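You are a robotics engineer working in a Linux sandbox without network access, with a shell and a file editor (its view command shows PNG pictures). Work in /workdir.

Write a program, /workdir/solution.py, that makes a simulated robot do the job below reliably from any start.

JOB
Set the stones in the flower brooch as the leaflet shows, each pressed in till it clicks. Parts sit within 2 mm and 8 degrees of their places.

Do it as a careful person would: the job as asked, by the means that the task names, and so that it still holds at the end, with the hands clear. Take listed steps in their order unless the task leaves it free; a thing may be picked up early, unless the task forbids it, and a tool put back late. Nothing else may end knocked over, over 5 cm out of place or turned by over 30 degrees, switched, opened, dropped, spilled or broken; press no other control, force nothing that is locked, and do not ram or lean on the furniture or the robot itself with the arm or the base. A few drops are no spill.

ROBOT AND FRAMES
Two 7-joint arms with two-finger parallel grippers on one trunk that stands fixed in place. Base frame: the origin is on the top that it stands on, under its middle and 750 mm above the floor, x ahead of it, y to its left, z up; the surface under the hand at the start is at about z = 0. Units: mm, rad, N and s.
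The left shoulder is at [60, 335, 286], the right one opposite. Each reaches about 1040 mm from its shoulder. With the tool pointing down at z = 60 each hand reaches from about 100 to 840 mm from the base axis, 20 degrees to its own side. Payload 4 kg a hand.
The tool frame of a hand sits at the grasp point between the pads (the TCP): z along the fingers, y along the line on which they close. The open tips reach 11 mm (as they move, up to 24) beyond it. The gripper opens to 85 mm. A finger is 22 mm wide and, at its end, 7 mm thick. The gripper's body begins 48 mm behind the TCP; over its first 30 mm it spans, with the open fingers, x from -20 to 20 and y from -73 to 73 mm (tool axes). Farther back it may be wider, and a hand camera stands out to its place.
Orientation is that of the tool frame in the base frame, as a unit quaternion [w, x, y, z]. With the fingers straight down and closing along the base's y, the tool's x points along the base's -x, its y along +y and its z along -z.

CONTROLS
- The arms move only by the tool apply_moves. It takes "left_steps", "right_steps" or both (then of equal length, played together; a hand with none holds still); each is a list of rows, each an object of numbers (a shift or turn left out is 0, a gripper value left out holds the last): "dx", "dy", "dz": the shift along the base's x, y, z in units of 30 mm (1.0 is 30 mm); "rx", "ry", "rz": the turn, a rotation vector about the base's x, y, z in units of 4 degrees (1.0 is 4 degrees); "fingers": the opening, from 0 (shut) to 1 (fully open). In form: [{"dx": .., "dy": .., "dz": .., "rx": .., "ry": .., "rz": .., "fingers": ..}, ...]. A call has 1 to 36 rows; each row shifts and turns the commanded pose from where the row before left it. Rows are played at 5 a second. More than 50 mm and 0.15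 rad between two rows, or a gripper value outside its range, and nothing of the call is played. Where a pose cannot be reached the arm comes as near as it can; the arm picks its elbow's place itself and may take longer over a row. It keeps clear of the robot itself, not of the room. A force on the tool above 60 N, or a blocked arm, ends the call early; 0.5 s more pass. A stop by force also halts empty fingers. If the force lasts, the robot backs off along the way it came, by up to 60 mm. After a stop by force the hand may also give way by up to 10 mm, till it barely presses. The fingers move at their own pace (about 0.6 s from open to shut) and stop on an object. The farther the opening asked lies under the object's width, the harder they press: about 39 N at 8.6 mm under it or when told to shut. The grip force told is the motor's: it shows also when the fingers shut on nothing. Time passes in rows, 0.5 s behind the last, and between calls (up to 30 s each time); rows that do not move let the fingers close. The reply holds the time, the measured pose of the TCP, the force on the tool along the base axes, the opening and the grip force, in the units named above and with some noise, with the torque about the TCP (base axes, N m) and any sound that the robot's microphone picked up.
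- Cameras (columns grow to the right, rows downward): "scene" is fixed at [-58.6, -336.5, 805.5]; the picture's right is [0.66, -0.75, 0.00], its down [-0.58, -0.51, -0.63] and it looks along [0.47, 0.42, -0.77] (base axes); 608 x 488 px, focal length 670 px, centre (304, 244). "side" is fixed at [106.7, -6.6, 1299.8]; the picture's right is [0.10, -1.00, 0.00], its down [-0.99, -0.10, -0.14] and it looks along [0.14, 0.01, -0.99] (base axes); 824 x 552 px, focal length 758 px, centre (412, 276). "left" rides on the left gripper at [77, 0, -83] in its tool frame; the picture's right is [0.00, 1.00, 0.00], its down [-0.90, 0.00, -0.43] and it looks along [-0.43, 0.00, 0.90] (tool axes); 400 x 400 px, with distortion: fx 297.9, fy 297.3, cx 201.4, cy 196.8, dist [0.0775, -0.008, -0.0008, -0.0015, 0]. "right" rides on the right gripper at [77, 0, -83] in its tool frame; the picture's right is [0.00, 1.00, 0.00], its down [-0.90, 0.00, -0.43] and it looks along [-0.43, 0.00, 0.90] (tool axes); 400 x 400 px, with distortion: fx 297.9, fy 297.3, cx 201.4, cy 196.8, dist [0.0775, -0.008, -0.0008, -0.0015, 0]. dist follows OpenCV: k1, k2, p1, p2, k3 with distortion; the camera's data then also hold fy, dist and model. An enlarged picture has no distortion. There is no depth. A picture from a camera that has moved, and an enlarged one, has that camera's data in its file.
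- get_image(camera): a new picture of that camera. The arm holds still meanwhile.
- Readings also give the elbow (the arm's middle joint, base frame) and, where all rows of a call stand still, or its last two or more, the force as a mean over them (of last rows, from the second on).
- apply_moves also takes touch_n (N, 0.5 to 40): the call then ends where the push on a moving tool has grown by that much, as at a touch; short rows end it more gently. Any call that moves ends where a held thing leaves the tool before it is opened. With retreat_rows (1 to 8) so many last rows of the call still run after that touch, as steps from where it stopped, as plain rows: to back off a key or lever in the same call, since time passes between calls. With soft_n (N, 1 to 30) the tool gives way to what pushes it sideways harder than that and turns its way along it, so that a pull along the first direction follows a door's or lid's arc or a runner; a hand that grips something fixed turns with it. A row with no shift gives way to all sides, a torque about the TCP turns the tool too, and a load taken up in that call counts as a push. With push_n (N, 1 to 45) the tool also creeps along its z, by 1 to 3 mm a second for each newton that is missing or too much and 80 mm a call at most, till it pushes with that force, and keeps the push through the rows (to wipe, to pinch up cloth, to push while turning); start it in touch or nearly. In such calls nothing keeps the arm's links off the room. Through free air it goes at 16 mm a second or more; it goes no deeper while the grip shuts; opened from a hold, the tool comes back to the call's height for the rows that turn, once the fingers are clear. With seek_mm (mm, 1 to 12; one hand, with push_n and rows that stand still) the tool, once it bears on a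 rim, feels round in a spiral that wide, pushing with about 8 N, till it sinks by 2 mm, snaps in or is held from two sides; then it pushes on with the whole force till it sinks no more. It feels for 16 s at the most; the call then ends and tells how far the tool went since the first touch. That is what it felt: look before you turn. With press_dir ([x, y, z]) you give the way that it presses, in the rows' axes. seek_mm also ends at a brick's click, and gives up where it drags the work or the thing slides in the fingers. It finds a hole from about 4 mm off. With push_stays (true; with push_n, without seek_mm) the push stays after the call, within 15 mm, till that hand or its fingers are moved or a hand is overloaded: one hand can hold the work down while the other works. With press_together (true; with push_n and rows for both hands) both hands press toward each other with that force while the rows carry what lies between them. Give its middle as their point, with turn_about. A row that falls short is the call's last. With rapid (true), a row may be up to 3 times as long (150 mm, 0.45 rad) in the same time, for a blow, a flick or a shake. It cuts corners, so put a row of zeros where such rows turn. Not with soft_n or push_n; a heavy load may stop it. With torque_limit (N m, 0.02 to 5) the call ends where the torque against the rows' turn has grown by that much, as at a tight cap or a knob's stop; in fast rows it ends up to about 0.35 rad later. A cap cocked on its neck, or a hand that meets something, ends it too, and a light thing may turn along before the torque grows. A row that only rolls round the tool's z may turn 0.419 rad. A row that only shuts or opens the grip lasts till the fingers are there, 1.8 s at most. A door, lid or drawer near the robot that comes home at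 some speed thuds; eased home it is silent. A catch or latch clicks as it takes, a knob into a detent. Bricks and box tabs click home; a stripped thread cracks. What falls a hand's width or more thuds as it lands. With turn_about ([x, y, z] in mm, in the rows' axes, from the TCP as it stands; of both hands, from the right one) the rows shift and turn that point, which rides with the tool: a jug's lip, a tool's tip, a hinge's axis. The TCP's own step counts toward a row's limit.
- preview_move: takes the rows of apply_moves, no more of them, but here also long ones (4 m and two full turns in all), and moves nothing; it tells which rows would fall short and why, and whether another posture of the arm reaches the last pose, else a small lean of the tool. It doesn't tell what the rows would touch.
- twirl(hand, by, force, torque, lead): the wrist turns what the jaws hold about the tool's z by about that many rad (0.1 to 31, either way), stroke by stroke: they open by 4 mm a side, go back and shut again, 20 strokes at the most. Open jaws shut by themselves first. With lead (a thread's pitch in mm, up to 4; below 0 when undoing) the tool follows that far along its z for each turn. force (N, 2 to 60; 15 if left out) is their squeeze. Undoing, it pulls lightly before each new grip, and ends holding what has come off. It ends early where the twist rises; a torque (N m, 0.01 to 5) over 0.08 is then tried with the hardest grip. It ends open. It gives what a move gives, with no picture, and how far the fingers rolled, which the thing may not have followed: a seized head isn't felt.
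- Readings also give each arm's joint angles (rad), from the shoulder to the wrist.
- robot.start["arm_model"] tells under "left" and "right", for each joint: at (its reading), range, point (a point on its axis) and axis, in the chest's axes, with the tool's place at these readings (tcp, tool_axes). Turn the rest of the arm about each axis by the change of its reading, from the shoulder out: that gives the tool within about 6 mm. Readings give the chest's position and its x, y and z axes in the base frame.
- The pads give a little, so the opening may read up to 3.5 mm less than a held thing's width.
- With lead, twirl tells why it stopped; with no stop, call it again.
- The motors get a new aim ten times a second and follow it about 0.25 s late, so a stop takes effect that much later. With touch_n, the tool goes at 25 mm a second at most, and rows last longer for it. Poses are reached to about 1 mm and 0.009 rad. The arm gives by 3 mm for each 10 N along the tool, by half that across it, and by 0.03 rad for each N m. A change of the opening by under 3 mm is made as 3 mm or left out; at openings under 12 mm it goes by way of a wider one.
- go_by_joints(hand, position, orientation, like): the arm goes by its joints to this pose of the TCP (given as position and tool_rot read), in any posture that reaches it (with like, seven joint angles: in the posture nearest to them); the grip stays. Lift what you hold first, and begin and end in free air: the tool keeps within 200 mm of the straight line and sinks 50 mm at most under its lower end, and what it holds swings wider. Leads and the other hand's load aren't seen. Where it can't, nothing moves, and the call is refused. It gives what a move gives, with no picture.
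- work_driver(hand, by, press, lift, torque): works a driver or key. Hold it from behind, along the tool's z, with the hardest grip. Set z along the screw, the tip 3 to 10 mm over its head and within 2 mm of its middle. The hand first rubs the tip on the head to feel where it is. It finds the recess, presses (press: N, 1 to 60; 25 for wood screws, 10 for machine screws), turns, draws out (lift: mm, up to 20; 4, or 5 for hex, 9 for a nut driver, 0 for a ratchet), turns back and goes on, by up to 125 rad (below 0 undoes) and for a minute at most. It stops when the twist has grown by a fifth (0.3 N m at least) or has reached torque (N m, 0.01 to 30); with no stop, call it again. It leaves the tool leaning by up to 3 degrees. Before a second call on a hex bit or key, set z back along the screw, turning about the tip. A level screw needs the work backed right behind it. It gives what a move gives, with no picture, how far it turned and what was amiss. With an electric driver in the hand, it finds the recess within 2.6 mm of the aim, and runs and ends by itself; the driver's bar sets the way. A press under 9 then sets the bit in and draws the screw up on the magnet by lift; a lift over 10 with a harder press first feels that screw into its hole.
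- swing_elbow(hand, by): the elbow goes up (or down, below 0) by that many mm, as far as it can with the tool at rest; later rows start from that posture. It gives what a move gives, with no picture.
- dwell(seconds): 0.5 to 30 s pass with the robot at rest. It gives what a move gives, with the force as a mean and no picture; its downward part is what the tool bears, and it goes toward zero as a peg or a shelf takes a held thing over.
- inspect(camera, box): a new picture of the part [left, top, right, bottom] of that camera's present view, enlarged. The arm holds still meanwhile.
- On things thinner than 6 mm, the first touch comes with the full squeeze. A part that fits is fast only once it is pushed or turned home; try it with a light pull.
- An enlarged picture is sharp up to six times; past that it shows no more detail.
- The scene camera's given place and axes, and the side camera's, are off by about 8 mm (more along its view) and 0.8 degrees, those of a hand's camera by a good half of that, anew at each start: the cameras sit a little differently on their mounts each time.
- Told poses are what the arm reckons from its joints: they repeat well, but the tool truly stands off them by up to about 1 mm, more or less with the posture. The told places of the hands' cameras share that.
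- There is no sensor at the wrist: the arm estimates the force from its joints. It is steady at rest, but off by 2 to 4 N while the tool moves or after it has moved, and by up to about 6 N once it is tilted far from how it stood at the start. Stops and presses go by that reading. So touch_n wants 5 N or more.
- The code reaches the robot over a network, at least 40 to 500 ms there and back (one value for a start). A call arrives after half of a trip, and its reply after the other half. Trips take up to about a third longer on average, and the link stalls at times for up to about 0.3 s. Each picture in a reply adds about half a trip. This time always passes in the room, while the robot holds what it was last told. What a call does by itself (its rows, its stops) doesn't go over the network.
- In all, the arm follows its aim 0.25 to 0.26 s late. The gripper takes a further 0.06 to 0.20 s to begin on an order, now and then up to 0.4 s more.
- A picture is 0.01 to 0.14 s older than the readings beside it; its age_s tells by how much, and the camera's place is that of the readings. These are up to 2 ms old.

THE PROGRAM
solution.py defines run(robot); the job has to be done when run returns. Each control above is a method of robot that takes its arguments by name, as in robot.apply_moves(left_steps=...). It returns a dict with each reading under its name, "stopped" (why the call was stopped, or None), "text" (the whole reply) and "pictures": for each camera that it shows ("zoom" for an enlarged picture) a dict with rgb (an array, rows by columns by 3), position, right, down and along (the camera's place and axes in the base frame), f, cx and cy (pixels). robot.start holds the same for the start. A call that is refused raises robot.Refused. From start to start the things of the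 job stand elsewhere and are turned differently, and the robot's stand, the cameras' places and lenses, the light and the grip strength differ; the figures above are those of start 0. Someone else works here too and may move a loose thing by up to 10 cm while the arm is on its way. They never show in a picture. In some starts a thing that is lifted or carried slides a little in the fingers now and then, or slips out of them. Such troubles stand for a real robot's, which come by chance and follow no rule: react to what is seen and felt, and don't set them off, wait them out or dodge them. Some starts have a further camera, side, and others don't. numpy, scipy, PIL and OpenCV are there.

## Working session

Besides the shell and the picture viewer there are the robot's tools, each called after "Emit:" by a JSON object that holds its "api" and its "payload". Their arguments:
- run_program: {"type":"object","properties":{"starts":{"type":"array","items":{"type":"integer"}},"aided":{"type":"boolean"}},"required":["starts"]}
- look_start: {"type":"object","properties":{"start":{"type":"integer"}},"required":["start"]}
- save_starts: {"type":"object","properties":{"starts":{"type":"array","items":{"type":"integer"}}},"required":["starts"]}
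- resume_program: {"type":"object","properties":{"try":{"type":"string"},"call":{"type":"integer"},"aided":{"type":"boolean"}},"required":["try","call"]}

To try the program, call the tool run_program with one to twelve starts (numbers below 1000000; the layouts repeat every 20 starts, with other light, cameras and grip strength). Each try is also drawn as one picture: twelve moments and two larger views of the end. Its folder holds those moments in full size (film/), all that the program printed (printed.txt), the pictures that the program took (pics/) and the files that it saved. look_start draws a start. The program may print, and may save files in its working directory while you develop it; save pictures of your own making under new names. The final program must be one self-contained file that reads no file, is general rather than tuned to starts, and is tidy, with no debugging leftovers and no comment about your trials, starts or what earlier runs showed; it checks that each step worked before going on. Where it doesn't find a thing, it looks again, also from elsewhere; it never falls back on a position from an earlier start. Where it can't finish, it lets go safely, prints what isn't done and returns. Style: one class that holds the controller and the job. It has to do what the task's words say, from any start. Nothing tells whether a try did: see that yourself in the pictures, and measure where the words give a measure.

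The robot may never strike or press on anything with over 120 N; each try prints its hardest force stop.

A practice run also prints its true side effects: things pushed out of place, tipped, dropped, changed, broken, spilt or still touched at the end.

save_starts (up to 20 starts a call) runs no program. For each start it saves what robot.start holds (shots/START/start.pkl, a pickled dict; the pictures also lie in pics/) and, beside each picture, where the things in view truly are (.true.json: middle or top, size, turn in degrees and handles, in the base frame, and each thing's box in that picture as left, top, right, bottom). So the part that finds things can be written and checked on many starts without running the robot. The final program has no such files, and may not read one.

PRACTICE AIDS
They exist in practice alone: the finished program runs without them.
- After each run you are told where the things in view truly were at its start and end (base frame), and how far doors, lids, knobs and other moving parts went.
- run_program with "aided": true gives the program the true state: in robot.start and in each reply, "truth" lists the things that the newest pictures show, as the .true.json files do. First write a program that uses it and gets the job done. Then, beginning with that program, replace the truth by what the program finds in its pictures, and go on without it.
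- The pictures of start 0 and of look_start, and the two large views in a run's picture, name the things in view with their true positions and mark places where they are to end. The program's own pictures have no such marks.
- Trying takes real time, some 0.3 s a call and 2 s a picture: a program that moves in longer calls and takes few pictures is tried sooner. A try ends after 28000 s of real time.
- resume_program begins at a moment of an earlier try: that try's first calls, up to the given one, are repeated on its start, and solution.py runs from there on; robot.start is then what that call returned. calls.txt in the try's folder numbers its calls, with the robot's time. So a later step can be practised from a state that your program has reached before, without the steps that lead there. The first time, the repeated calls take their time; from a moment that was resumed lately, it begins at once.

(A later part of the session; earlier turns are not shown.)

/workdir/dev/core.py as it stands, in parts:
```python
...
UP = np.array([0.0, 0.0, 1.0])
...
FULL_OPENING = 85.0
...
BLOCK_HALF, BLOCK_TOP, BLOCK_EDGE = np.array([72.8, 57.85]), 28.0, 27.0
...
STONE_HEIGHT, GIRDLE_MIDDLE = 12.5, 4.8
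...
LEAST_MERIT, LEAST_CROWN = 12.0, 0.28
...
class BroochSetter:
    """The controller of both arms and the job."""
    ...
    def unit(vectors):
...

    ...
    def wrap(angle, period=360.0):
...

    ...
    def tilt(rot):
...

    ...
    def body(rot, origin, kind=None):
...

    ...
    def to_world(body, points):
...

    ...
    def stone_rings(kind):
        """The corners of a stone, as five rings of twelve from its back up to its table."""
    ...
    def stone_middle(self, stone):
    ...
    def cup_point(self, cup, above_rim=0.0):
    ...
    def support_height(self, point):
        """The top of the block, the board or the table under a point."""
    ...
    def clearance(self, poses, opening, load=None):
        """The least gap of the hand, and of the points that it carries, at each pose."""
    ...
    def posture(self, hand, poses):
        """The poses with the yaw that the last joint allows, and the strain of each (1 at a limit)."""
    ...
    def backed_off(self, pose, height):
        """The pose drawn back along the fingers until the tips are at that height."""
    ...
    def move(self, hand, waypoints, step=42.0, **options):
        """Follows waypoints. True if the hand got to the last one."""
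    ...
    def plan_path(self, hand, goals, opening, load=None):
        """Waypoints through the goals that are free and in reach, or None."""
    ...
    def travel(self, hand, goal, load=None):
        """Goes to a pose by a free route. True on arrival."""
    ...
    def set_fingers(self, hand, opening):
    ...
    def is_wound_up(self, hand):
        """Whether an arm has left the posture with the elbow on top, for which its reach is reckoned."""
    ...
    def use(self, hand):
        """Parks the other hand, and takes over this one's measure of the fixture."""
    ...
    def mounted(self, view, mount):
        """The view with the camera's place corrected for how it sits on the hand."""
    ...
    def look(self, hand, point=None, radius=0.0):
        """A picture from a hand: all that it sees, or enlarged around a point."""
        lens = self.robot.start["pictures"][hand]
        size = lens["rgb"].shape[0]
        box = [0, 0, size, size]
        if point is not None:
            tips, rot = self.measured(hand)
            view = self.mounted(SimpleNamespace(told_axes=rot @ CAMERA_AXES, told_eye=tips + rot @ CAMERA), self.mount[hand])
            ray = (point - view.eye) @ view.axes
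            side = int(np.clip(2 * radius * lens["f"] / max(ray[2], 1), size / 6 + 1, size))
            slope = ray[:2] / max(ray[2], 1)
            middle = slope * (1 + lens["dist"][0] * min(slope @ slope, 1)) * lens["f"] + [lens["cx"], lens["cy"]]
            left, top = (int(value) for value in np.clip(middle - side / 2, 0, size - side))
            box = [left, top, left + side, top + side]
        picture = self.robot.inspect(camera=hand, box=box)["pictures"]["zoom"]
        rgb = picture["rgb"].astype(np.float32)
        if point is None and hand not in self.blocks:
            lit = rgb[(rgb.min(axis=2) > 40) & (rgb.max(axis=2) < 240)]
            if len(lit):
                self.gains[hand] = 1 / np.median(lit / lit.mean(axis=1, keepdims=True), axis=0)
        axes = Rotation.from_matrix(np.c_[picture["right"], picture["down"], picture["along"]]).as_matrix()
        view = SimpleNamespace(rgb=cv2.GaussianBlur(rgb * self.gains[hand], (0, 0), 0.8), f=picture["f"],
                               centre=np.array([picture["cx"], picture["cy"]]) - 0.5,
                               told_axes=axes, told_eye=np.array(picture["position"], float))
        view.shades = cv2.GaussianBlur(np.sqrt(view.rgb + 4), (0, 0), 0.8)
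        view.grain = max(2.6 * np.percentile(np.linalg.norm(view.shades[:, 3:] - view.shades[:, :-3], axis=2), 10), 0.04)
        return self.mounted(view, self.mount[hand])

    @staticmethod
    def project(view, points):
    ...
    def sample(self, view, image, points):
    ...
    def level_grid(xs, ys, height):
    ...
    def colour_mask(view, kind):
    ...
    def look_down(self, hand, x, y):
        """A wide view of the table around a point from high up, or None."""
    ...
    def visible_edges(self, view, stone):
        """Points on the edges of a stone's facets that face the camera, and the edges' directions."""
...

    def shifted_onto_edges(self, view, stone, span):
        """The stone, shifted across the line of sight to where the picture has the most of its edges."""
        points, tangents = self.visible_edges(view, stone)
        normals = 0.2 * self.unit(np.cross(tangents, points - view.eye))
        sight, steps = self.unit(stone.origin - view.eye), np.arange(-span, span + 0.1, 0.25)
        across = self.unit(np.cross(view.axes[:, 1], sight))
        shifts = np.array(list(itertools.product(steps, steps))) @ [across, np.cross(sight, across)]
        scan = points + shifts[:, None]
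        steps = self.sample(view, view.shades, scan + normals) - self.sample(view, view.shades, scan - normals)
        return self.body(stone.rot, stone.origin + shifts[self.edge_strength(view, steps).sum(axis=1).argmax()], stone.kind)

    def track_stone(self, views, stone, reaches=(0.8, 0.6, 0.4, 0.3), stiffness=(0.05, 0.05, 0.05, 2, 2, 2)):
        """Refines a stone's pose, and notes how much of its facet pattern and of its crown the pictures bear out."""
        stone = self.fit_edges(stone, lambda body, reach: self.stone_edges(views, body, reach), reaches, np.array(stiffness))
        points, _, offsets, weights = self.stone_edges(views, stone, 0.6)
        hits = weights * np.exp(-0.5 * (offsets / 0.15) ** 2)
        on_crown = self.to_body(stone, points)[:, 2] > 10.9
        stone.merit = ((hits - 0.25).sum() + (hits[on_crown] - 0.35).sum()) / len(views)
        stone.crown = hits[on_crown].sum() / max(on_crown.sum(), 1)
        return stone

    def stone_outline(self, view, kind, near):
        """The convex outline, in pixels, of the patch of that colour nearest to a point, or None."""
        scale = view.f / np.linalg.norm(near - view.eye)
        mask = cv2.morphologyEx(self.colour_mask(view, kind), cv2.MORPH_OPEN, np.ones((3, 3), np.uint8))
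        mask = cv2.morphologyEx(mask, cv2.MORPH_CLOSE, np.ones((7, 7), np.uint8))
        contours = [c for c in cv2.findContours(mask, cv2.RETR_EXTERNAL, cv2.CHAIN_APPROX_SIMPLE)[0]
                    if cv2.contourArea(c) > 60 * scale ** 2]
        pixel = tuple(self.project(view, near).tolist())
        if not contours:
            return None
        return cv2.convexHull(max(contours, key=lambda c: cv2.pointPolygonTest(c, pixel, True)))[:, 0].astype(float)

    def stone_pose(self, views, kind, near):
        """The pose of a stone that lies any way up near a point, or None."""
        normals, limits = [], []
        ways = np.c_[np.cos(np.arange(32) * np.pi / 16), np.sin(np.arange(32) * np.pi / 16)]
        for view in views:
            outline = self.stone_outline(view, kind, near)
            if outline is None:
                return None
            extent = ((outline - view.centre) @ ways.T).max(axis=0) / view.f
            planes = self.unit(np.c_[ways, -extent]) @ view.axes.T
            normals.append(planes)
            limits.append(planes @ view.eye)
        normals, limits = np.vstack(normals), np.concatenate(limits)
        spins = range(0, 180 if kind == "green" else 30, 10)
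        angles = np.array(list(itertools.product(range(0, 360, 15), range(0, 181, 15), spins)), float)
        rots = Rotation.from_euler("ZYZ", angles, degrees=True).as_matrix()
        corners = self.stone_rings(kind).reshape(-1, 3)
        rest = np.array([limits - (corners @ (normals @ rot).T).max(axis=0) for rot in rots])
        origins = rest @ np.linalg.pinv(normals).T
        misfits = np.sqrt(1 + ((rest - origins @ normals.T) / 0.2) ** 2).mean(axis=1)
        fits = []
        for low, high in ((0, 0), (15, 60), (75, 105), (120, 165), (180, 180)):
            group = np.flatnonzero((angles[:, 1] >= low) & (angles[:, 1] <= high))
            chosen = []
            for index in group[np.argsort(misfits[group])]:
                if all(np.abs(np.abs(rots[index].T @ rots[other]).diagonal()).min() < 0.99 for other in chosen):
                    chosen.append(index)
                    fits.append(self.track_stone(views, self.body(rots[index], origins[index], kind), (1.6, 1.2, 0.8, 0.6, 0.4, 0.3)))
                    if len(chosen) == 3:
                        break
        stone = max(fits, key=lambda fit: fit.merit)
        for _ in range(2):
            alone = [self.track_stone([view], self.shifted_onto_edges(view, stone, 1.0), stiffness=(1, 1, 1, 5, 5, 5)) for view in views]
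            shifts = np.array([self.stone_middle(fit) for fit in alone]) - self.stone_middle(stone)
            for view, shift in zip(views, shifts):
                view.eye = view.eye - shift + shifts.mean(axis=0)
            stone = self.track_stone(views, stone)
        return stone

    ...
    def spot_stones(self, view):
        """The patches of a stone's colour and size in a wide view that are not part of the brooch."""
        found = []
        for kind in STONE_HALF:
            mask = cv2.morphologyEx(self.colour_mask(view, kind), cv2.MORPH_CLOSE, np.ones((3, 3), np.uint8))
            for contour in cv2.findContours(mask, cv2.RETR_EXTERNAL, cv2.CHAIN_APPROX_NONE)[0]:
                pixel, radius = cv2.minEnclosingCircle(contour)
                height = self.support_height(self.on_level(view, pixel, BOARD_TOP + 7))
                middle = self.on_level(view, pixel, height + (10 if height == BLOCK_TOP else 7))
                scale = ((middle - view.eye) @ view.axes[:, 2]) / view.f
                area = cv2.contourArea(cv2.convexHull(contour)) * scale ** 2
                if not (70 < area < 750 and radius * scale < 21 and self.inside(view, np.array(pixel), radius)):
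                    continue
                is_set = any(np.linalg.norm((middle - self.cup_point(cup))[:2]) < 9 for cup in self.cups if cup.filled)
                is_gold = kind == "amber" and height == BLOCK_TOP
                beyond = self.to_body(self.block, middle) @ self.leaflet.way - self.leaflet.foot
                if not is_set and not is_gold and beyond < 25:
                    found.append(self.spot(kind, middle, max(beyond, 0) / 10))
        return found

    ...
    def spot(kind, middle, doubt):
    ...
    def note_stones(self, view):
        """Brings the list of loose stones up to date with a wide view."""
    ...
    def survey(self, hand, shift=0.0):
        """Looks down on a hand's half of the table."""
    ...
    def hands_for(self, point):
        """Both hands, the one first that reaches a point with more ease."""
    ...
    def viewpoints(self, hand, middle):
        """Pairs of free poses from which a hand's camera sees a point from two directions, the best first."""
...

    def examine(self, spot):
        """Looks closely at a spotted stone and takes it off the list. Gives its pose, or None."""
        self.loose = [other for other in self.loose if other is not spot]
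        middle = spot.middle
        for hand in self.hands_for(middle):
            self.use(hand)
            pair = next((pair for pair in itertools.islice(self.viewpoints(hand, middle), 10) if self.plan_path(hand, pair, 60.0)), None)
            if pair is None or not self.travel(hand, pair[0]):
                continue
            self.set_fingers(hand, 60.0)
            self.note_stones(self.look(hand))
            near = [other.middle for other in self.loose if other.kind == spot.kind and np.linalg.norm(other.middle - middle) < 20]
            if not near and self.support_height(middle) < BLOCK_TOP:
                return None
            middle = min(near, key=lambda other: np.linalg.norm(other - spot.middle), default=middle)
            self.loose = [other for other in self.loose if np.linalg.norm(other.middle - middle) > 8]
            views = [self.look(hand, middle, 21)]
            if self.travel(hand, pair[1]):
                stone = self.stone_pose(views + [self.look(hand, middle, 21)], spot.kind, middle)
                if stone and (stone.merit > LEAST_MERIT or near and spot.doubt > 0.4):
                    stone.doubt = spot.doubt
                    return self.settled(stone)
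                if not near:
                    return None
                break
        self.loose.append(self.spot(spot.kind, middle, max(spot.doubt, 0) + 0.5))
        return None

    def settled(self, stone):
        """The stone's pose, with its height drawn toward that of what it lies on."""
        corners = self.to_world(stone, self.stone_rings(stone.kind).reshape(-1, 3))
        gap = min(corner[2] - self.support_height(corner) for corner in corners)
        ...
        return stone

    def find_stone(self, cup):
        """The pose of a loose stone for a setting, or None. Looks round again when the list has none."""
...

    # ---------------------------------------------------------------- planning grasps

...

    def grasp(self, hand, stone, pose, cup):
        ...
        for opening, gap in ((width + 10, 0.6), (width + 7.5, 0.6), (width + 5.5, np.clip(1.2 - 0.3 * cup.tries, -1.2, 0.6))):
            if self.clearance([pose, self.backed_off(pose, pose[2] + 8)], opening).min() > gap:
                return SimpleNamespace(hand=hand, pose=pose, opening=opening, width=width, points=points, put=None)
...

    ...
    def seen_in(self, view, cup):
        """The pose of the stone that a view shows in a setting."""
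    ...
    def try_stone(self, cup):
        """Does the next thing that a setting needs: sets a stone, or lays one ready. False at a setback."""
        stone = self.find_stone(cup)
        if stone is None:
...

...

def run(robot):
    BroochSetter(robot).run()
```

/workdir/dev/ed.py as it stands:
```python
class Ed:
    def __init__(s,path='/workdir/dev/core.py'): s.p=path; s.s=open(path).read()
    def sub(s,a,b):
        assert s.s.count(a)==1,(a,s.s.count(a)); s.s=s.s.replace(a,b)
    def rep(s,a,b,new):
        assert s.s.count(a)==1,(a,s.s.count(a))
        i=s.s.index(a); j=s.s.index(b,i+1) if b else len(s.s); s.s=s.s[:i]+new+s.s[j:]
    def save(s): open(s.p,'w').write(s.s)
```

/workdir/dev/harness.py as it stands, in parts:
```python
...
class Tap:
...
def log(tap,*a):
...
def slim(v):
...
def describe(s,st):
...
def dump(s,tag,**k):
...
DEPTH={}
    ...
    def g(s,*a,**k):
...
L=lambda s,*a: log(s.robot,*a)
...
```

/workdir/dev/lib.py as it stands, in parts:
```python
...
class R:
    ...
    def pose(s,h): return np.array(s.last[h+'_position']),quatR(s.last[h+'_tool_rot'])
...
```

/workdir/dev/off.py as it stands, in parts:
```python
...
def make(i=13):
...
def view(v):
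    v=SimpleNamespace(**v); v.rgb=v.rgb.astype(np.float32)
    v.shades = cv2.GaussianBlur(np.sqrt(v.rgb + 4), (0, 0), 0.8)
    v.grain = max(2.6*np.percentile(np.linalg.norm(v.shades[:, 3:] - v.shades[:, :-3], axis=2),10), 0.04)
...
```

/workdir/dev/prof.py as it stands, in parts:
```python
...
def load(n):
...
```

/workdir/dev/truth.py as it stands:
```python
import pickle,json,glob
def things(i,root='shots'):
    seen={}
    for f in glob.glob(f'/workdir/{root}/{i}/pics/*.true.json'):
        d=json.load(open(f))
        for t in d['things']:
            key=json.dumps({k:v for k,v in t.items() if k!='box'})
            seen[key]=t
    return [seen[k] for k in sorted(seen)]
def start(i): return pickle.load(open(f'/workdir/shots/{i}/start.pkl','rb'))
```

```bash
cd /workdir/dev && cp core.py core_v11.py && python3 - <<'EOF'
from ed import Ed
e=Ed()
e.sub('''        view.shades = cv2.GaussianBlur(np.sqrt(view.rgb + 4), (0, 0), 0.8)
        view.grain = max(2.6 * np.percentile(np.linalg.norm(view.shades[:, 3:] - view.shades[:, :-3], axis=2), 10), 0.04)
        return self.mounted(view, self.mount[hand])
''','''        return self.mounted(self.with_edges(view), self.mount[hand])

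    @staticmethod
    def with_edges(view):
        """Adds a view's grain, and its edges' directions as doubled angles, the faint ones weighing like the bold."""
        view.shades = cv2.GaussianBlur(np.sqrt(view.rgb + 4), (0, 0), 0.8)
        view.grain = max(2.6 * np.percentile(np.linalg.norm(view.shades[:, 3:] - view.shades[:, :-3], axis=2), 10), 0.04)
        field = ((cv2.Sobel(view.shades, -1, 0, 1) - 1j * cv2.Sobel(view.shades, -1, 1, 0)) ** 2).sum(axis=2)
        field /= np.abs(field) + cv2.GaussianBlur(np.abs(field), (0, 0), 4.5) + (6 * view.grain) ** 2
        view.field = cv2.GaussianBlur(np.dstack([field.real, field.imag]), (0, 0), 2.0)
        return view
''')
e.rep('''    def shifted_onto_edges(self''','''    def track_stone(self''','''    def sideways(self, view, point, span, step):
        """A grid of shifts across a view's line of sight to a point."""
        sight, steps = self.unit(point - view.eye), np.arange(-span, span + 0.1, step)
        across = self.unit(np.cross(view.axes[:, 1], sight))
        return np.array(list(itertools.product(steps, steps))) @ [across, np.cross(sight, across)]

    def best_shift(self, view, stone, shifts):
        """The stone, moved by the shift that brings the most of its edges onto the picture's, and how many."""
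        points, tangents = self.visible_edges(view, stone)
        pixels = self.project(view, points)
        ways = (self.unit(self.project(view, points + 0.1 * tangents) - pixels) @ [1, 1j]) ** 2
        moves = self.project(view, stone.origin + shifts) - self.project(view, stone.origin)
        found = cv2.remap(view.field, pixels.astype(np.float32) + moves.astype(np.float32)[:, None], None, cv2.INTER_NEAREST)
        scores = found.reshape(len(shifts), -1) @ np.c_[ways.real, ways.imag].astype(np.float32).ravel() / np.sqrt(len(points))
        return self.body(stone.rot, stone.origin + shifts[scores.argmax()], stone.kind), scores.max()

    def shifted_onto_edges(self, view, stone, span):
        return self.best_shift(view, stone, self.sideways(view, stone.origin, span, 0.25))[0]

''')
e.rep('''    def stone_outline(self''','''        stone = max(fits, key=lambda fit: fit.merit)
        for _ in range(2):''','''    def stone_pose(self, views, kind, near):
        """The likeliest pose of a stone that lies any way up near a point, from two views."""
        angles = [(way, tilt, spin - way) for tilt in range(0, 181, 10)
                  for way in np.linspace(0, 360, max(1, round(36 * np.sin(np.radians(tilt)))), endpoint=False)
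                  for spin in range(0, 180 if kind == "green" else 30, 10 if tilt % 180 else 5)]
        sight, across = self.unit(near - views[0].eye), self.sideways(views[0], near, 7.8, 0.6)
        along = np.array(list(itertools.product(np.arange(-12, 12.1, 0.8), (-1, -0.5, 0, 0.5, 1))))
        along = along @ [sight, self.unit(np.cross(sight, near - views[1].eye))]
        guesses = []
        for rot in Rotation.from_euler("ZYZ", angles, degrees=True).as_matrix():
            stone, first = self.best_shift(views[0], self.body(rot, near - rot[:, 2] * STONE_HEIGHT / 2, kind), across)
            stone, second = self.best_shift(views[1], stone, along)
            guesses.append((first + second, self.tilt(rot), stone))
        guesses.sort(key=lambda guess: -guess[0])
        fits = [self.track_stone(views, stone, (1.2, 0.8, 0.6, 0.4, 0.3))
                for low, high in ((-1, 5), (5, 45), (45, 75), (75, 105), (105, 165), (165, 181))
                for stone in [stone for _, tilt, stone in guesses if low < tilt < high][:5]]
''')
e.save()
s=open('off.py').read()
i=s.index('    v.shades'); j=s.index('def bgr')
s=s[:i]+'    return BroochSetter.with_edges(v)\n'+s[j:]
open('off.py','w').write(s)
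EOF
cat t_pose.py t_track.py; nproc
```

```text
from off import *
import glob,time
s=make(0)
orig=BroochSetter.track_stone; FITS=[]
def tr(self,views,*a,**k):
    o=orig(self,views,*a,**k)
    if len(views)>1: FITS.append(o)
    return o
BroochSetter.track_stone=tr
for pat in sys.argv[1:]:
  for f in sorted(glob.glob(pat+'/d*_pose.pkl')):
    d=pickle.load(open(f,'rb')); views=[view(v) for v in d['views']]; FITS.clear(); s.block=d['block']; s.frame=d['frame']
    for c,fl in zip(s.cups,d['filled']): c.filled=fl
    st=s.stone_pose(views,d['kind'],d['near']); T=d['truth']
    if st is None: print(f[-22:],'None',T); continue
    wrong=[x for x in FITS if x.rot[:,2]@st.rot[:,2]<0.9]; w=max(wrong,key=lambda x:x.merit)
    bad=T and abs(s.tilt(st.rot)-T[2])>4
    if bad or st.merit<30 or w.merit>0.5*st.merit or (s.tilt(st.rot)<30 and st.crown<0.5):
        print(f.split('start')[1][:-9],d['hand'][0],d['kind'],'merit',round(st.merit),'crown',round(st.crown,2),'tilt',round(s.tilt(st.rot)),'true',T and T[2],'| rival',round(w.merit),round(w.crown,2),round(s.tilt(w.rot)),'grain',round(float(views[0].grain),3),'BAD' if bad else '')
from off import *
import glob
s=make(0)
for tag in sys.argv[2:]:
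  print(tag); out=[]
  for f in sorted(glob.glob(sys.argv[1]+f'/d*_{tag}.pkl')):
    d=pickle.load(open(f,'rb')); v=view(d['views'][0]); st=d['start']; st.kind=d['kind']
    a=s.track_stone([v],s.shifted_onto_edges(v,st,4 if tag=='pre' else 2.5),stiffness=(1,1,1,300,300,300) if tag=='pre' else (1,1,1,60,60,60))
    T=d['truth']
    out.append(f"{f.split('start')[1].split('_')[0]}:{a.merit:.0f}/{a.crown:.2f}/t{s.tilt(a.rot):.0f}({T[2]})/{np.linalg.norm(s.stone_middle(a)-s.stone_middle(st)):.1f}")
  print('  '.join(out))
2
```

```bash
cd /workdir/dev && cat > t_track.py <<'EOF'
from off import *
import glob
s=make(0)
for tag in sys.argv[2:]:
  print(tag); out=[]
  for f in sorted(glob.glob(sys.argv[1]+f'/d*_{tag}.pkl')):
    d=pickle.load(open(f,'rb')); v=view(d['views'][0]); st=d['start']; st.kind=d['kind']; s.block=d['block']; s.frame=d['frame']
    if tag=='cup':
        cup=min(s.cups,key=lambda c:np.linalg.norm(s.cup_point(c)-st.origin)); a=s.seen_in(v,cup)
    else: a=s.track_stone([v],s.shifted_onto_edges(v,st,4 if tag=='pre' else 3),stiffness=(1,1,1,300,300,300) if tag=='pre' else (1,1,1,30,30,30))
    T=d['truth']; sh=s.stone_middle(a)-s.stone_middle(d['out']); sight=s.unit(a.origin-v.eye); sh=np.linalg.norm(sh-sight*(sh@sight))
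    if a.merit<45 or sh>0.4 or a.merit<0.85*d['out'].merit or a.crown<0.45:
      out.append(f"{f.split('/')[2][:3]}_{f.split('start')[1].split('_')[0]} {d['kind'][:3]}:{a.merit:.0f}/{a.crown:.2f}(was {d['out'].merit:.0f})/t{s.tilt(a.rot):.0f}({T and T[2]})/{sh:.1f}")
  print('\n'.join(out))
EOF
(OMP_NUM_THREADS=1 python3 t_pose.py '../runs/011_*' '../runs/010_start0' '../runs/010_start1' > p1.txt 2>&1 &) ; time OMP_NUM_THREADS=1 python3 t_track.py '../runs/01[01]_*' pre grip cup; OMP_NUM_THREADS=1 python3 t_pose.py '../runs/010_start9' '../runs/010_start13'; cat p1.txt
```

```text
pre
010_1/d0246 pur:43/0.00(was 52)/t179(180)/0.0
010_9/d0097 pin:16/0.00(was -0)/t180(180)/1.8
010_9/d0142 pin:46/0.00(was 5)/t180(180)/2.6
010_9/d0155 pin:18/0.00(was -4)/t180(180)/2.3
010_9/d0167 pin:42/0.00(was 3)/t180(180)/3.1
010_9/d0190 pin:45/0.00(was 5)/t180(180)/2.8
010_9/d0212 pin:9/0.02(was 33)/t1(180)/0.1
010_9/d0255 pin:16/0.01(was 44)/t3(180)/0.0
010_9/d0288 pin:43/0.46(was 44)/t179(180)/0.0
010_9/d0301 pin:41/0.54(was 39)/t180(180)/0.0
010_9/d0314 pin:36/0.00(was 39)/t179(180)/0.1
010_9/d0329 pin:8/0.00(was 10)/t152(136)/1.8
010_9/d0430 pur:41/0.00(was 51)/t171(171)/0.0
011_13/d0094 pin:36/0.61(was 36)/t90(90)/0.0
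011_13/d0295 gre:58/0.42(was 58)/t91(90)/0.0
grip
010_13/d0069 pin:87/0.78(was 47)/t0(0)/0.9
010_9/d0218 pin:12/0.06(was 12)/t1(180)/1.3
010_9/d0261 pin:9/0.04(was 35)/t3(180)/0.2
010_9/d0546 pur:70/0.71(was 4)/t1(0)/1.7
cup
010_0/d0123 pin:65/0.48(was 43)/t0(0)/0.4
010_0/d0216 pur:59/0.42(was 23)/t0(0)/0.1
010_0/d0245 pur:47/0.37(was 49)/t0(0)/0.1
010_1/d0166 pur:99/0.86(was 28)/t0(0)/0.4
010_1/d0201 pur:96/0.78(was 46)/t0(0)/0.5
010_1/d0325 amb:82/0.64(was 17)/t0(0)/0.5
010_9/d0224 pin:8/0.00(was 38)/t1(180)/0.1
010_9/d0267 pin:11/0.00(was 38)/t1(180)/0.2
010_9/d0552 pur:58/0.52(was 15)/t0(0)/2.2
9/d0090 l pink merit 37 crown 0.0 tilt 180 true 180 | rival 24 0.16 0 grain 0.064 
9/d0135 l pink merit 40 crown 0.0 tilt 180 true 180 | rival 24 0.15 1 grain 0.065 
9/d0149 l pink merit 41 crown 0.0 tilt 180 true 180 | rival 28 0.17 0 grain 0.066 
9/d0162 l pink merit 41 crown 0.0 tilt 180 true 180 | rival 29 0.15 0 grain 0.063 
9/d0185 l pink merit 41 crown 0.0 tilt 180 true 180 | rival 23 0.12 0 grain 0.063 
9/d0208 l pink merit 40 crown 0.0 tilt 180 true 180 | rival 24 0.13 0 grain 0.062 
9/d0241 l pink merit 32 crown 0.0 tilt 179 true 180 | rival 23 0.55 98 grain 0.069 
9/d0284 l pink merit 36 crown 0.0 tilt 179 true 180 | rival 24 0.48 83 grain 0.069 
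9/d0297 l pink merit 34 crown 0.0 tilt 179 true 180 | rival 26 0.48 83 grain 0.069 
9/d0310 l pink merit 34 crown 0.0 tilt 179 true 180 | rival 22 0.55 93 grain 0.074 
13/d0180 r pink merit 41 crown 0.65 tilt 92 true 90 | rival 36 0.58 88 grain 0.075 
13/d0306 r pink merit 39 crown 0.51 tilt 93 true 90 | rival 38 0.63 88 grain 0.076 
13/d0378 r pink merit 43 crown 0.59 tilt 93 true 90 | rival 38 0.62 89 grain 0.075 
13/d0396 r pink merit 48 crown 0.73 tilt 90 true 90 | rival 36 0.57 88 grain 0.073 
real	0m5.670s
user	0m4.862s
sys	0m0.536s
```

```bash
cd /workdir/dev && python3 - <<'EOF'
from ed import Ed
e=Ed()
e.rep('''    def examine(self, spot):''','''    def settled(self, stone):''','''    def is_set(self, point):
        return any(np.linalg.norm((point - self.cup_point(cup))[:2]) < 9 for cup in self.cups if cup.filled)

    def shows_colour(self, view, stone):
        """Whether most of what a view shows of a stone has that stone's colour."""
        points = self.to_world(stone, self.stone_rings(stone.kind) * [0.7, 0.7, 0.7] + 2 * UP)
        return self.sample(view, self.colour_mask(view, stone.kind), points).mean() > 0.5

    def examine(self, spot):
        """Looks closely at a spotted stone and takes it off the list. Gives its pose, or None."""
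        self.loose = [other for other in self.loose if other is not spot]
        middle, near = spot.middle, []
        for hand in self.hands_for(middle):
            self.use(hand)
            pair = next((pair for pair in itertools.islice(self.viewpoints(hand, middle), 10) if self.plan_path(hand, pair, 60.0)), None)
            if pair is None or not self.travel(hand, pair[0]):
                continue
            self.set_fingers(hand, 60.0)
            self.note_stones(self.look(hand))
            near = [other.middle for other in self.loose if other.kind == spot.kind and np.linalg.norm(other.middle - middle) < 20]
            if not near and self.support_height(middle) < BLOCK_TOP:
                return None
            middle = min(near, key=lambda other: np.linalg.norm(other - spot.middle), default=middle)
            self.loose = [other for other in self.loose if np.linalg.norm(other.middle - middle) > 8]
            views = [self.look(hand, middle, 21)]
            if self.travel(hand, pair[1]):
                views.append(self.look(hand, middle, 21))
                stone = self.stone_pose(views, spot.kind, middle)
                stone.doubt = spot.doubt
                if self.is_set(stone.origin) and stone.origin[2] < BLOCK_TOP + 9:
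                    return None
                if any(self.shows_colour(view, stone) for view in views) and (stone.merit > LEAST_MERIT or near and spot.doubt > 0.4):
                    return self.settled(stone)
                if not near:
                    return None
                break
        self.loose.append(self.spot(spot.kind, middle, max(spot.doubt, 0) + 0.5))
        return None

    def search_block(self, kind):
        """The pose of a stone that has come to lie on the block, where the frame may have its colour. Or None."""
        hand = self.hands_for(self.block.origin)[0]
        self.use(hand)
        self.set_fingers(hand, FULL_OPENING)
        if not self.look_down(hand, *self.block.origin[:2]):
            return None
        grid = self.to_world(self.block, self.level_grid(np.arange(-80.0, 81), np.arange(-65.0, 66), BLOCK_TOP + 10))
        view, places = self.look(hand, grid[65, 80], 95), []
        mask = cv2.morphologyEx(self.sample(view, self.colour_mask(view, kind), grid), cv2.MORPH_CLOSE, np.ones((2, 2), np.uint8))
        breadth = cv2.distanceTransform(mask, cv2.DIST_L2, 5)
        while breadth.max() > 4.5 and len(places) < 5:
            place = grid.reshape(-1, 3)[breadth.argmax()]
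            breadth[np.linalg.norm(grid - place, axis=2) < 14] = 0
            places += [] if self.is_set(place) else [place]
        stones = [self.examine(self.spot(kind, place, 0.0)) for place in places]
        return max(filter(None, stones), key=lambda stone: stone.merit, default=None)

''')
e.sub('''                is_set = any(np.linalg.norm((middle - self.cup_point(cup))[:2]) < 9 for cup in self.cups if cup.filled)
''','')
e.sub("if not is_set and not is_gold","if not self.is_set(middle) and not is_gold")
e.rep('''    def find_stone(self, cup):''','''    # ---------------------------------------------------------------- planning grasps''','''    def is_short_of(self, kind):
        """Whether the list holds fewer clearly seen stones of a kind than there are settings for them."""
        return sum(spot.kind == kind and spot.doubt < 1 for spot in self.loose) < sum(cup.kind == kind and not cup.filled for cup in self.cups)

    def find_stone(self, kind):
        """The pose of a loose stone of a kind, or None. Looks round again while one is missing."""
        for shift in (0, 45, -45, 90):
            for hand in self.hands_for(self.block.origin):
                if self.is_short_of(kind):
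                    self.survey(hand, shift)
            stone = self.search_block(kind) if self.is_short_of(kind) else None
            spots = [spot for spot in self.loose if spot.kind == kind]
            if stone or spots:
                return stone or self.examine(min(spots, key=lambda spot: spot.doubt + np.linalg.norm(spot.middle - self.block.origin) / 1000))
        raise RuntimeError(f"no loose {kind} stone is to be seen")

''')
e.sub("stone = self.find_stone(cup)","stone = self.find_stone(cup.kind)")
e.sub('''            if self.clearance([pose, self.backed_off(pose, pose[2] + 8)], opening).min() > gap:''',
'''            if min(self.clearance([pose, self.backed_off(pose, pose[2] + 8)], opening).min(), self.clearance(pose, width)[0]) > gap:''')
e.save()
h=Ed('/workdir/dev/harness.py')
h.sub("def run(robot):",'''wrap('search_block',lambda s,o,t,k: L(s,'SEARCH BLOCK',describe(s,o)))
def _mask(s,o,t,view,kind):
    if DEPTH.get('search_block') and not DEPTH.get('examine'): dump(s,'block',views=[slim(view)],kind=kind,truth=[t for t in s.robot.truth if 'stone' in t['name']])
wrap('colour_mask',_mask)
JOINTS=open('joints.txt','w')
wrap('move',lambda s,o,t,hand,*a,**k: print(s.robot.n,hand,s.pose[hand].round(),s.reply[hand+'_joint angles'],round(float(s.posture(hand,s.pose[hand])[1][0]),2),'WOUND' if s.is_wound_up(hand) else '',file=JOINTS,flush=True))
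DROPS={}
_insert=BroochSetter.insert
def insert(s,g,c):
    k=[x is c for x in s.cups].index(True)
    if DROPS.get(k,0)>0:
        DROPS[k]-=1; rng=np.random.default_rng(s.robot.n)
        p=np.r_[s.cup_point(c)[:2]+rng.normal(0,9,2),rng.uniform(56,70),g.place[3:]]
        if s.travel(g.hand,p+[0,0,5,0,0],g.points):
            s.move(g.hand,[p]); s.set_fingers(g.hand,g.width+8); s.opening[g.hand]+=0; L(s,'DROPPED',c.kind,p.round()); return False
    return _insert(s,g,c)
BroochSetter.insert=insert
def run(robot):''')
h.save()
EOF
cat > mk.sh <<'EOF'
#!/bin/bash
# mk.sh [python dict of drops]: builds the dev program
cd /workdir && cat dev/core.py dev/harness.py > solution.py && echo "DROPS.update(${1:-{\}})" >> solution.py && python3 -c "import ast;ast.parse(open('solution.py').read())" && tail -1 solution.py
EOF
cat > lg.sh <<'EOF'
#!/bin/bash
for d in "$@"; do echo "#### $d"; grep -E "FAILED|NOT SEEN|== try|mount|preview|GO BY|left the|DROPPED|SEARCH|reach|${X:-zzzz}" /workdir/runs/$d/log.txt | grep -vE "${Y:-zzzz}" | cut -c1-${W:-200}; done
EOF
chmod +x mk.sh lg.sh; ./mk.sh '{1:1,4:1,6:3,7:1}'
```

```text
DROPS.update({1:1,4:1,6:3,7:1})
```

Emit:
{"api": "run_program", "payload": {"starts": [4,10,19], "aided": true}}

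```text
start 4: the program crashed; ended at 56 s after 29 calls; force stops 0; side effects: none; picture: runs/012_start4/film.png
truly, at the start (base frame, mm): petal stone middle [272.0, -121.0, 18.0], turned 97.0 degrees; petal stone middle [144.0, 201.0, 18.0], turned 155.0 degrees; petal stone middle [236.0, 134.0, 18.0], turned -17.0 degrees; petal stone middle [289.0, -26.0, 18.0], turned -91.0 degrees; petal stone middle [324.0, 249.0, 18.0], turned 92.0 degrees; petal stone middle [286.0, 349.0, 6.0], turned 51.0 degrees; centre stone middle [299.0, 127.0, 18.0], turned 75.0 degrees; leaf stone middle [15.0, -104.0, 6.0], turned 164.0 degrees; brooch leaflet middle [515.0, 148.0, 133.0], turned -86.0 degrees; brooch frame middle [236.0, 50.0, 33.0], turned -90.0 degrees; brooch work board middle [250.0, 50.0, 17.0], turned -90.0 degrees; bead hank middle [543.0, 505.0, 17.0], turned 4.0 degrees
truly, at the end (base frame, mm): petal stone middle [272.0, -121.0, 18.0], turned 97.0 degrees; petal stone middle [144.0, 201.0, 18.0], turned 155.0 degrees; petal stone middle [236.0, 134.0, 18.0], turned -17.0 degrees; petal stone middle [289.0, -26.0, 18.0], turned -91.0 degrees; petal stone middle [324.0, 249.0, 18.0], turned 92.0 degrees; petal stone middle [286.0, 349.0, 6.0], turned 51.0 degrees; centre stone middle [299.0, 127.0, 18.0], turned 75.0 degrees; leaf stone middle [15.0, -104.0, 6.0], turned 164.0 degrees; brooch frame middle [236.0, 50.0, 33.0], turned -90.0 degrees; brooch leaflet middle [515.0, 148.0, 133.0], turned -86.0 degrees; brooch work board middle [250.0, 50.0, 17.0], turned -90.0 degrees; bead hank middle [543.0, 505.0, 17.0], turned 4.0 degrees; sample bead tub middle [540.0, 550.0, 23.0], turned -86.0 degrees
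Traceback (most recent call last):
  File "solution.py", line 1286, in run
    s=BroochSetter(Tap(robot)); s.run()
                                ~~~~~^^
  File "solution.py", line 1169, in run
    self.survey(hand)
    ~~~~~~~~~~~^^^^^^
  File "solution.py", line 1226, in g
    try: o=f(s,*a,**k)
           ~^^^^^^^^^^
  File "solution.py", line 780, in survey
    self.note_stones(view)
    ~~~~~~~~~~~~~~~~^^^^^^
  File "solution.py", line 764, in note_stones
    for spot in self.spot_stones(view):
                ~~~~~~~~~~~~~~~~^^^^^^
  File "solution.py", line 743, in spot_stones
    mask = cv2.morphologyEx(self.colour_mask(view, kind), cv2.MORPH_CLOSE, np.ones((3, 3), np.uint8))
                            ~~~~~~~~~~~~~~~~^^^^^^^^^^^^
  File "solution.py", line 1226, in g
    try: o=f(s,*a,**k)
           ~^^^^^^^^^^
TypeError: BroochSetter.colour_mask() takes 2 positional arguments but 3 were given

start 10: the program crashed; ended at 51 s after 29 calls; force stops 0; side effects: none; picture: runs/012_start10/film.png
truly, at the start (base frame, mm): petal stone middle [350.0, -23.0, 18.0], turned -22.0 degrees; petal stone middle [250.0, -65.0, 18.0], turned -90.0 degrees; petal stone middle [386.0, 116.0, 18.0], turned 155.0 degrees; petal stone middle [425.0, 153.0, 18.0], turned -28.0 degrees; petal stone middle [312.0, -55.0, 18.0], turned 177.0 degrees; petal stone middle [188.0, 217.0, 18.0], turned -131.0 degrees; centre stone middle [278.0, 245.0, 18.0], turned 62.0 degrees; leaf stone middle [172.0, -141.0, 18.0], turned -109.0 degrees; brooch leaflet middle [556.0, 80.0, 133.0], turned -89.0 degrees; brooch frame middle [286.0, 50.0, 33.0], turned -90.0 degrees; brooch work board middle [300.0, 50.0, 17.0], turned -90.0 degrees; bead hank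 middle [593.0, 505.0, 17.0], turned 4.0 degrees; sample bead tub middle [590.0, 550.0, 23.0], turned -86.0 degrees
truly, at the end (base frame, mm): petal stone middle [350.0, -23.0, 18.0], turned -22.0 degrees; petal stone middle [250.0, -65.0, 18.0], turned -90.0 degrees; petal stone middle [386.0, 116.0, 18.0], turned 155.0 degrees; petal stone middle [425.0, 153.0, 18.0], turned -28.0 degrees; petal stone middle [312.0, -55.0, 18.0], turned 177.0 degrees; petal stone middle [188.0, 217.0, 18.0], turned -131.0 degrees; centre stone middle [278.0, 245.0, 18.0], turned 62.0 degrees; leaf stone middle [172.0, -141.0, 18.0], turned -109.0 degrees; brooch leaflet middle [556.0, 80.0, 133.0], turned -89.0 degrees; brooch frame middle [286.0, 50.0, 33.0], turned -90.0 degrees; brooch work board middle [300.0, 50.0, 17.0], turned -90.0 degrees; bead hank middle [593.0, 505.0, 17.0], turned 4.0 degrees
Traceback (most recent call last):
  File "solution.py", line 1286, in run
    s=BroochSetter(Tap(robot)); s.run()
                                ~~~~~^^
  File "solution.py", line 1169, in run
    self.survey(hand)
    ~~~~~~~~~~~^^^^^^
  File "solution.py", line 1226, in g
    try: o=f(s,*a,**k)
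           ~^^^^^^^^^^
  File "solution.py", line 780, in survey
    self.note_stones(view)
    ~~~~~~~~~~~~~~~~^^^^^^
  File "solution.py", line 764, in note_stones
    for spot in self.spot_stones(view):
                ~~~~~~~~~~~~~~~~^^^^^^
  File "solution.py", line 743, in spot_stones
    mask = cv2.morphologyEx(self.colour_mask(view, kind), cv2.MORPH_CLOSE, np.ones((3, 3), np.uint8))
                            ~~~~~~~~~~~~~~~~^^^^^^^^^^^^
  File "solution.py", line 1226, in g
    try: o=f(s,*a,**k)
           ~^^^^^^^^^^
TypeError: BroochSetter.colour_mask() takes 2 positional arguments but 3 were given

start 19: the program crashed; ended at 53 s after 28 calls; force stops 0; side effects: none; picture: runs/012_start19/film.png
truly, at the start (base frame, mm): petal stone middle [392.0, -227.0, 6.0], turned 8.0 degrees; petal stone middle [212.0, -132.0, 18.0], turned -84.0 degrees; petal stone middle [390.0, -63.0, 6.0], turned 143.0 degrees; petal stone middle [346.0, -34.0, 18.0], turned 129.0 degrees; petal stone middle [354.0, -133.0, 18.0], turned 146.0 degrees; petal stone middle [215.0, 42.0, 18.0], turned -95.0 degrees; centre stone middle [259.0, 94.0, 18.0], turned 143.0 degrees; leaf stone middle [131.0, -76.0, 18.0], turned -159.0 degrees; brooch leaflet middle [530.0, -72.0, 133.0], turned -89.0 degrees; brooch frame middle [236.0, -50.0, 33.0], turned -90.0 degrees; bead hank middle [543.0, 405.0, 17.0], turned 4.0 degrees; brooch work board middle [250.0, -50.0, 17.0], turned -90.0 degrees
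truly, at the end (base frame, mm): petal stone middle [392.0, -227.0, 6.0], turned 8.0 degrees; petal stone middle [212.0, -132.0, 18.0], turned -84.0 degrees; petal stone middle [390.0, -63.0, 6.0], turned 143.0 degrees; petal stone middle [346.0, -34.0, 18.0], turned 129.0 degrees; petal stone middle [354.0, -133.0, 18.0], turned 146.0 degrees; petal stone middle [215.0, 42.0, 18.0], turned -95.0 degrees; centre stone middle [259.0, 94.0, 18.0], turned 143.0 degrees; leaf stone middle [131.0, -76.0, 18.0], turned -159.0 degrees; brooch leaflet middle [530.0, -72.0, 133.0], turned -89.0 degrees; brooch frame middle [236.0, -50.0, 33.0], turned -90.0 degrees; brooch work board middle [250.0, -50.0, 17.0], turned -90.0 degrees; bead hank middle [543.0, 405.0, 17.0], turned 4.0 degrees; sample bead tub middle [540.0, 450.0, 23.0], turned -86.0 degrees; bead hank middle [537.0, 495.0, 17.0], turned 4.0 degrees
Traceback (most recent call last):
  File "solution.py", line 1286, in run
    s=BroochSetter(Tap(robot)); s.run()
                                ~~~~~^^
  File "solution.py", line 1169, in run
    self.survey(hand)
    ~~~~~~~~~~~^^^^^^
  File "solution.py", line 1226, in g
    try: o=f(s,*a,**k)
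           ~^^^^^^^^^^
  File "solution.py", line 780, in survey
    self.note_stones(view)
    ~~~~~~~~~~~~~~~~^^^^^^
  File "solution.py", line 764, in note_stones
    for spot in self.spot_stones(view):
                ~~~~~~~~~~~~~~~~^^^^^^
  File "solution.py", line 743, in spot_stones
    mask = cv2.morphologyEx(self.colour_mask(view, kind), cv2.MORPH_CLOSE, np.ones((3, 3), np.uint8))
                            ~~~~~~~~~~~~~~~~^^^^^^^^^^^^
  File "solution.py", line 1226, in g
    try: o=f(s,*a,**k)
           ~^^^^^^^^^^
TypeError: BroochSetter.colour_mask() takes 2 positional arguments but 3 were given
```

```bash
cd /workdir/dev && python3 - <<'EOF'
from ed import Ed
h=Ed('/workdir/dev/harness.py')
h.rep("def _mask(s,o,t,view,kind):","JOINTS=open","""def _lk(s,o,t,hand,point=None,radius=0):
    if radius==95: dump(s,'block',views=[slim(o)],truth=[t for t in s.robot.truth if 'stone' in t['name']])
wrap('look',_lk)
""")
h.save()
EOF
./mk.sh '{1:1,4:1,6:3,7:1}'; ./lg.sh 012_start4 012_start10 012_start19; head -8 ../runs/012_start4/joints.txt
```

```text
DROPS.update({1:1,4:1,6:3,7:1})
#### 012_start4
[3] GO BY JOINTS left
[6] GO BY JOINTS right
[26] mount right 6 0.32 [-0.31  0.16  0.39] [  0.4   2.  -11.9] [241.11  49.23  -0.04] -0.04
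#### 012_start10
[3] GO BY JOINTS left
[6] GO BY JOINTS right
[26] mount right 6 0.14 [-0.06  0.14  0.  ] [-2.6  2.8  0.6] [288.43  48.97   0.51] 0.08
#### 012_start19
[3] GO BY JOINTS left
[5] GO BY JOINTS right
[25] mount right 6 0.13 [ 0.47 -0.11 -0.58] [-5.9  0.6  7.1] [240.85 -49.13   0.07] -0.17
1 left [368. 276. 331.  -0.   0.] [-1.71, -0.379, -1.367, 1.679, -0.374, 1.545, -2.773] 1.25 WOUND
2 left [470. 380. 390.  -0.   0.] [-2.532, -0.489, -1.752, 1.216, -0.497, 1.801, -2.506] 1.12 WOUND
4 right [376.  -4. 320.  -0.   0.] [0.784, 0.342, -0.023, 1.319, 0.007, 1.478, 2.337] 0.0 
5 right [ 470. -380.  390.   -0.    0.] [-0.635, 0.321, -0.766, 1.218, 0.222, 1.684, 3.061] 1.12 
7 right [334. -24. 300. -10.  25.] [0.405, 0.497, -0.33, 1.276, -0.178, 1.672, 2.251] 0.0 
10 right [229. -54. 238. -20.  25.] [0.387, 0.267, -0.321, 1.824, -0.307, 1.297, 2.201] 0.0 
13 right [240.  43. 126. -20. -12.] [1.265, 0.45, -0.026, 1.862, 0.284, 0.867, 1.309] 0.0 
16 right [ 315.  -39.  229. -100.   10.] [0.918, 0.138, 0.18, 1.915, -0.159, 0.958, 0.735] 0.11 
```

Emit:
{"api": "run_program", "payload": {"starts": [4,10], "aided": true}}

```text
start 4: the program ran to its end; ended at 1190 s after 659 calls; force stops 0; side effects: none; picture: runs/013_start4/film.png
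truly, at the start (base frame, mm): petal stone middle [272.0, -121.0, 18.0], turned 97.0 degrees; petal stone middle [144.0, 201.0, 18.0], turned 155.0 degrees; petal stone middle [236.0, 134.0, 18.0], turned -17.0 degrees; petal stone middle [289.0, -26.0, 18.0], turned -91.0 degrees; petal stone middle [324.0, 249.0, 18.0], turned 92.0 degrees; petal stone middle [286.0, 349.0, 6.0], turned 51.0 degrees; centre stone middle [299.0, 127.0, 18.0], turned 75.0 degrees; leaf stone middle [15.0, -104.0, 6.0], turned 164.0 degrees; brooch leaflet middle [515.0, 148.0, 133.0], turned -86.0 degrees; brooch frame middle [236.0, 50.0, 33.0], turned -90.0 degrees; brooch work board middle [250.0, 50.0, 17.0], turned -90.0 degrees; bead hank middle [543.0, 505.0, 17.0], turned 4.0 degrees
truly, at the end (base frame, mm): petal stone middle [233.0, 64.0, 37.0], turned 59.0 degrees; petal stone middle [233.0, 35.0, 37.0], turned 60.0 degrees; petal stone middle [283.0, 63.0, 37.0], turned -60.0 degrees; petal stone middle [258.0, 78.0, 37.0], turned -90.0 degrees; petal stone middle [258.0, 20.0, 37.0], turned 89.0 degrees; petal stone middle [283.0, 34.0, 37.0], turned 30.0 degrees; centre stone middle [258.0, 49.0, 40.0], turned 152.0 degrees; leaf stone middle [200.0, 28.0, 37.0], turned -90.0 degrees; spare tape roll middle [550.0, -470.0, 24.0], turned 90.0 degrees; brooch leaflet middle [515.0, 148.0, 133.0], turned -86.0 degrees; bead hank middle [543.0, 505.0, 17.0], turned 4.0 degrees; sample bead tub middle [540.0, 550.0, 23.0], turned -86.0 degrees
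filled 8 tries [0, 1, 0, 0, 2, 0, 5, 7]

start 10: the program ran to its end; ended at 650 s after 369 calls; force stops 0; side effects: brooch petal on the floor; picture: runs/013_start10/film.png
truly, at the start (base frame, mm): petal stone middle [350.0, -23.0, 18.0], turned -22.0 degrees; petal stone middle [250.0, -65.0, 18.0], turned -90.0 degrees; petal stone middle [386.0, 116.0, 18.0], turned 155.0 degrees; petal stone middle [425.0, 153.0, 18.0], turned -28.0 degrees; petal stone middle [312.0, -55.0, 18.0], turned 177.0 degrees; petal stone middle [188.0, 217.0, 18.0], turned -131.0 degrees; centre stone middle [278.0, 245.0, 18.0], turned 62.0 degrees; leaf stone middle [172.0, -141.0, 18.0], turned -109.0 degrees; brooch leaflet middle [556.0, 80.0, 133.0], turned -89.0 degrees; brooch frame middle [286.0, 50.0, 33.0], turned -90.0 degrees; brooch work board middle [300.0, 50.0, 17.0], turned -90.0 degrees; bead hank middle [593.0, 505.0, 17.0], turned 4.0 degrees; sample bead tub middle [590.0, 550.0, 23.0], turned -86.0 degrees
truly, at the end (base frame, mm): petal stone middle [307.0, 22.0, 37.0], turned -89.0 degrees; petal stone middle [306.0, 80.0, 37.0], turned -75.0 degrees; petal stone middle [281.0, 65.0, 37.0], turned 151.0 degrees; petal stone middle [94.0, 238.0, -741.0], turned 70.0 degrees; petal stone middle [331.0, 66.0, 37.0], turned 151.0 degrees; petal stone middle [281.0, 36.0, 37.0], turned 91.0 degrees; centre stone middle [278.0, 245.0, 18.0], turned 62.0 degrees; leaf stone middle [172.0, -141.0, 18.0], turned -109.0 degrees; spare tape roll middle [600.0, -470.0, 24.0], turned 90.0 degrees; bead hank middle [593.0, 505.0, 17.0], turned 4.0 degrees; pink t-shirt middle [275.0, -488.0, 26.0], its own corners (two of the hem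, then the upper outer ends) [[220.0, -511.0, 6.0], [246.0, -464.0, 2.0], [284.0, -521.0, 1.0], [274.0, -342.0, 7.0]], the middle of its top edge [315.0, -450.0, 2.0], 20% lying open
Not done: no loose purple stone is to be seen. Still to be set: purple, amber, green.
filled 5 tries [1, 1, 3, 0, 2, 0, 0, 0]
```

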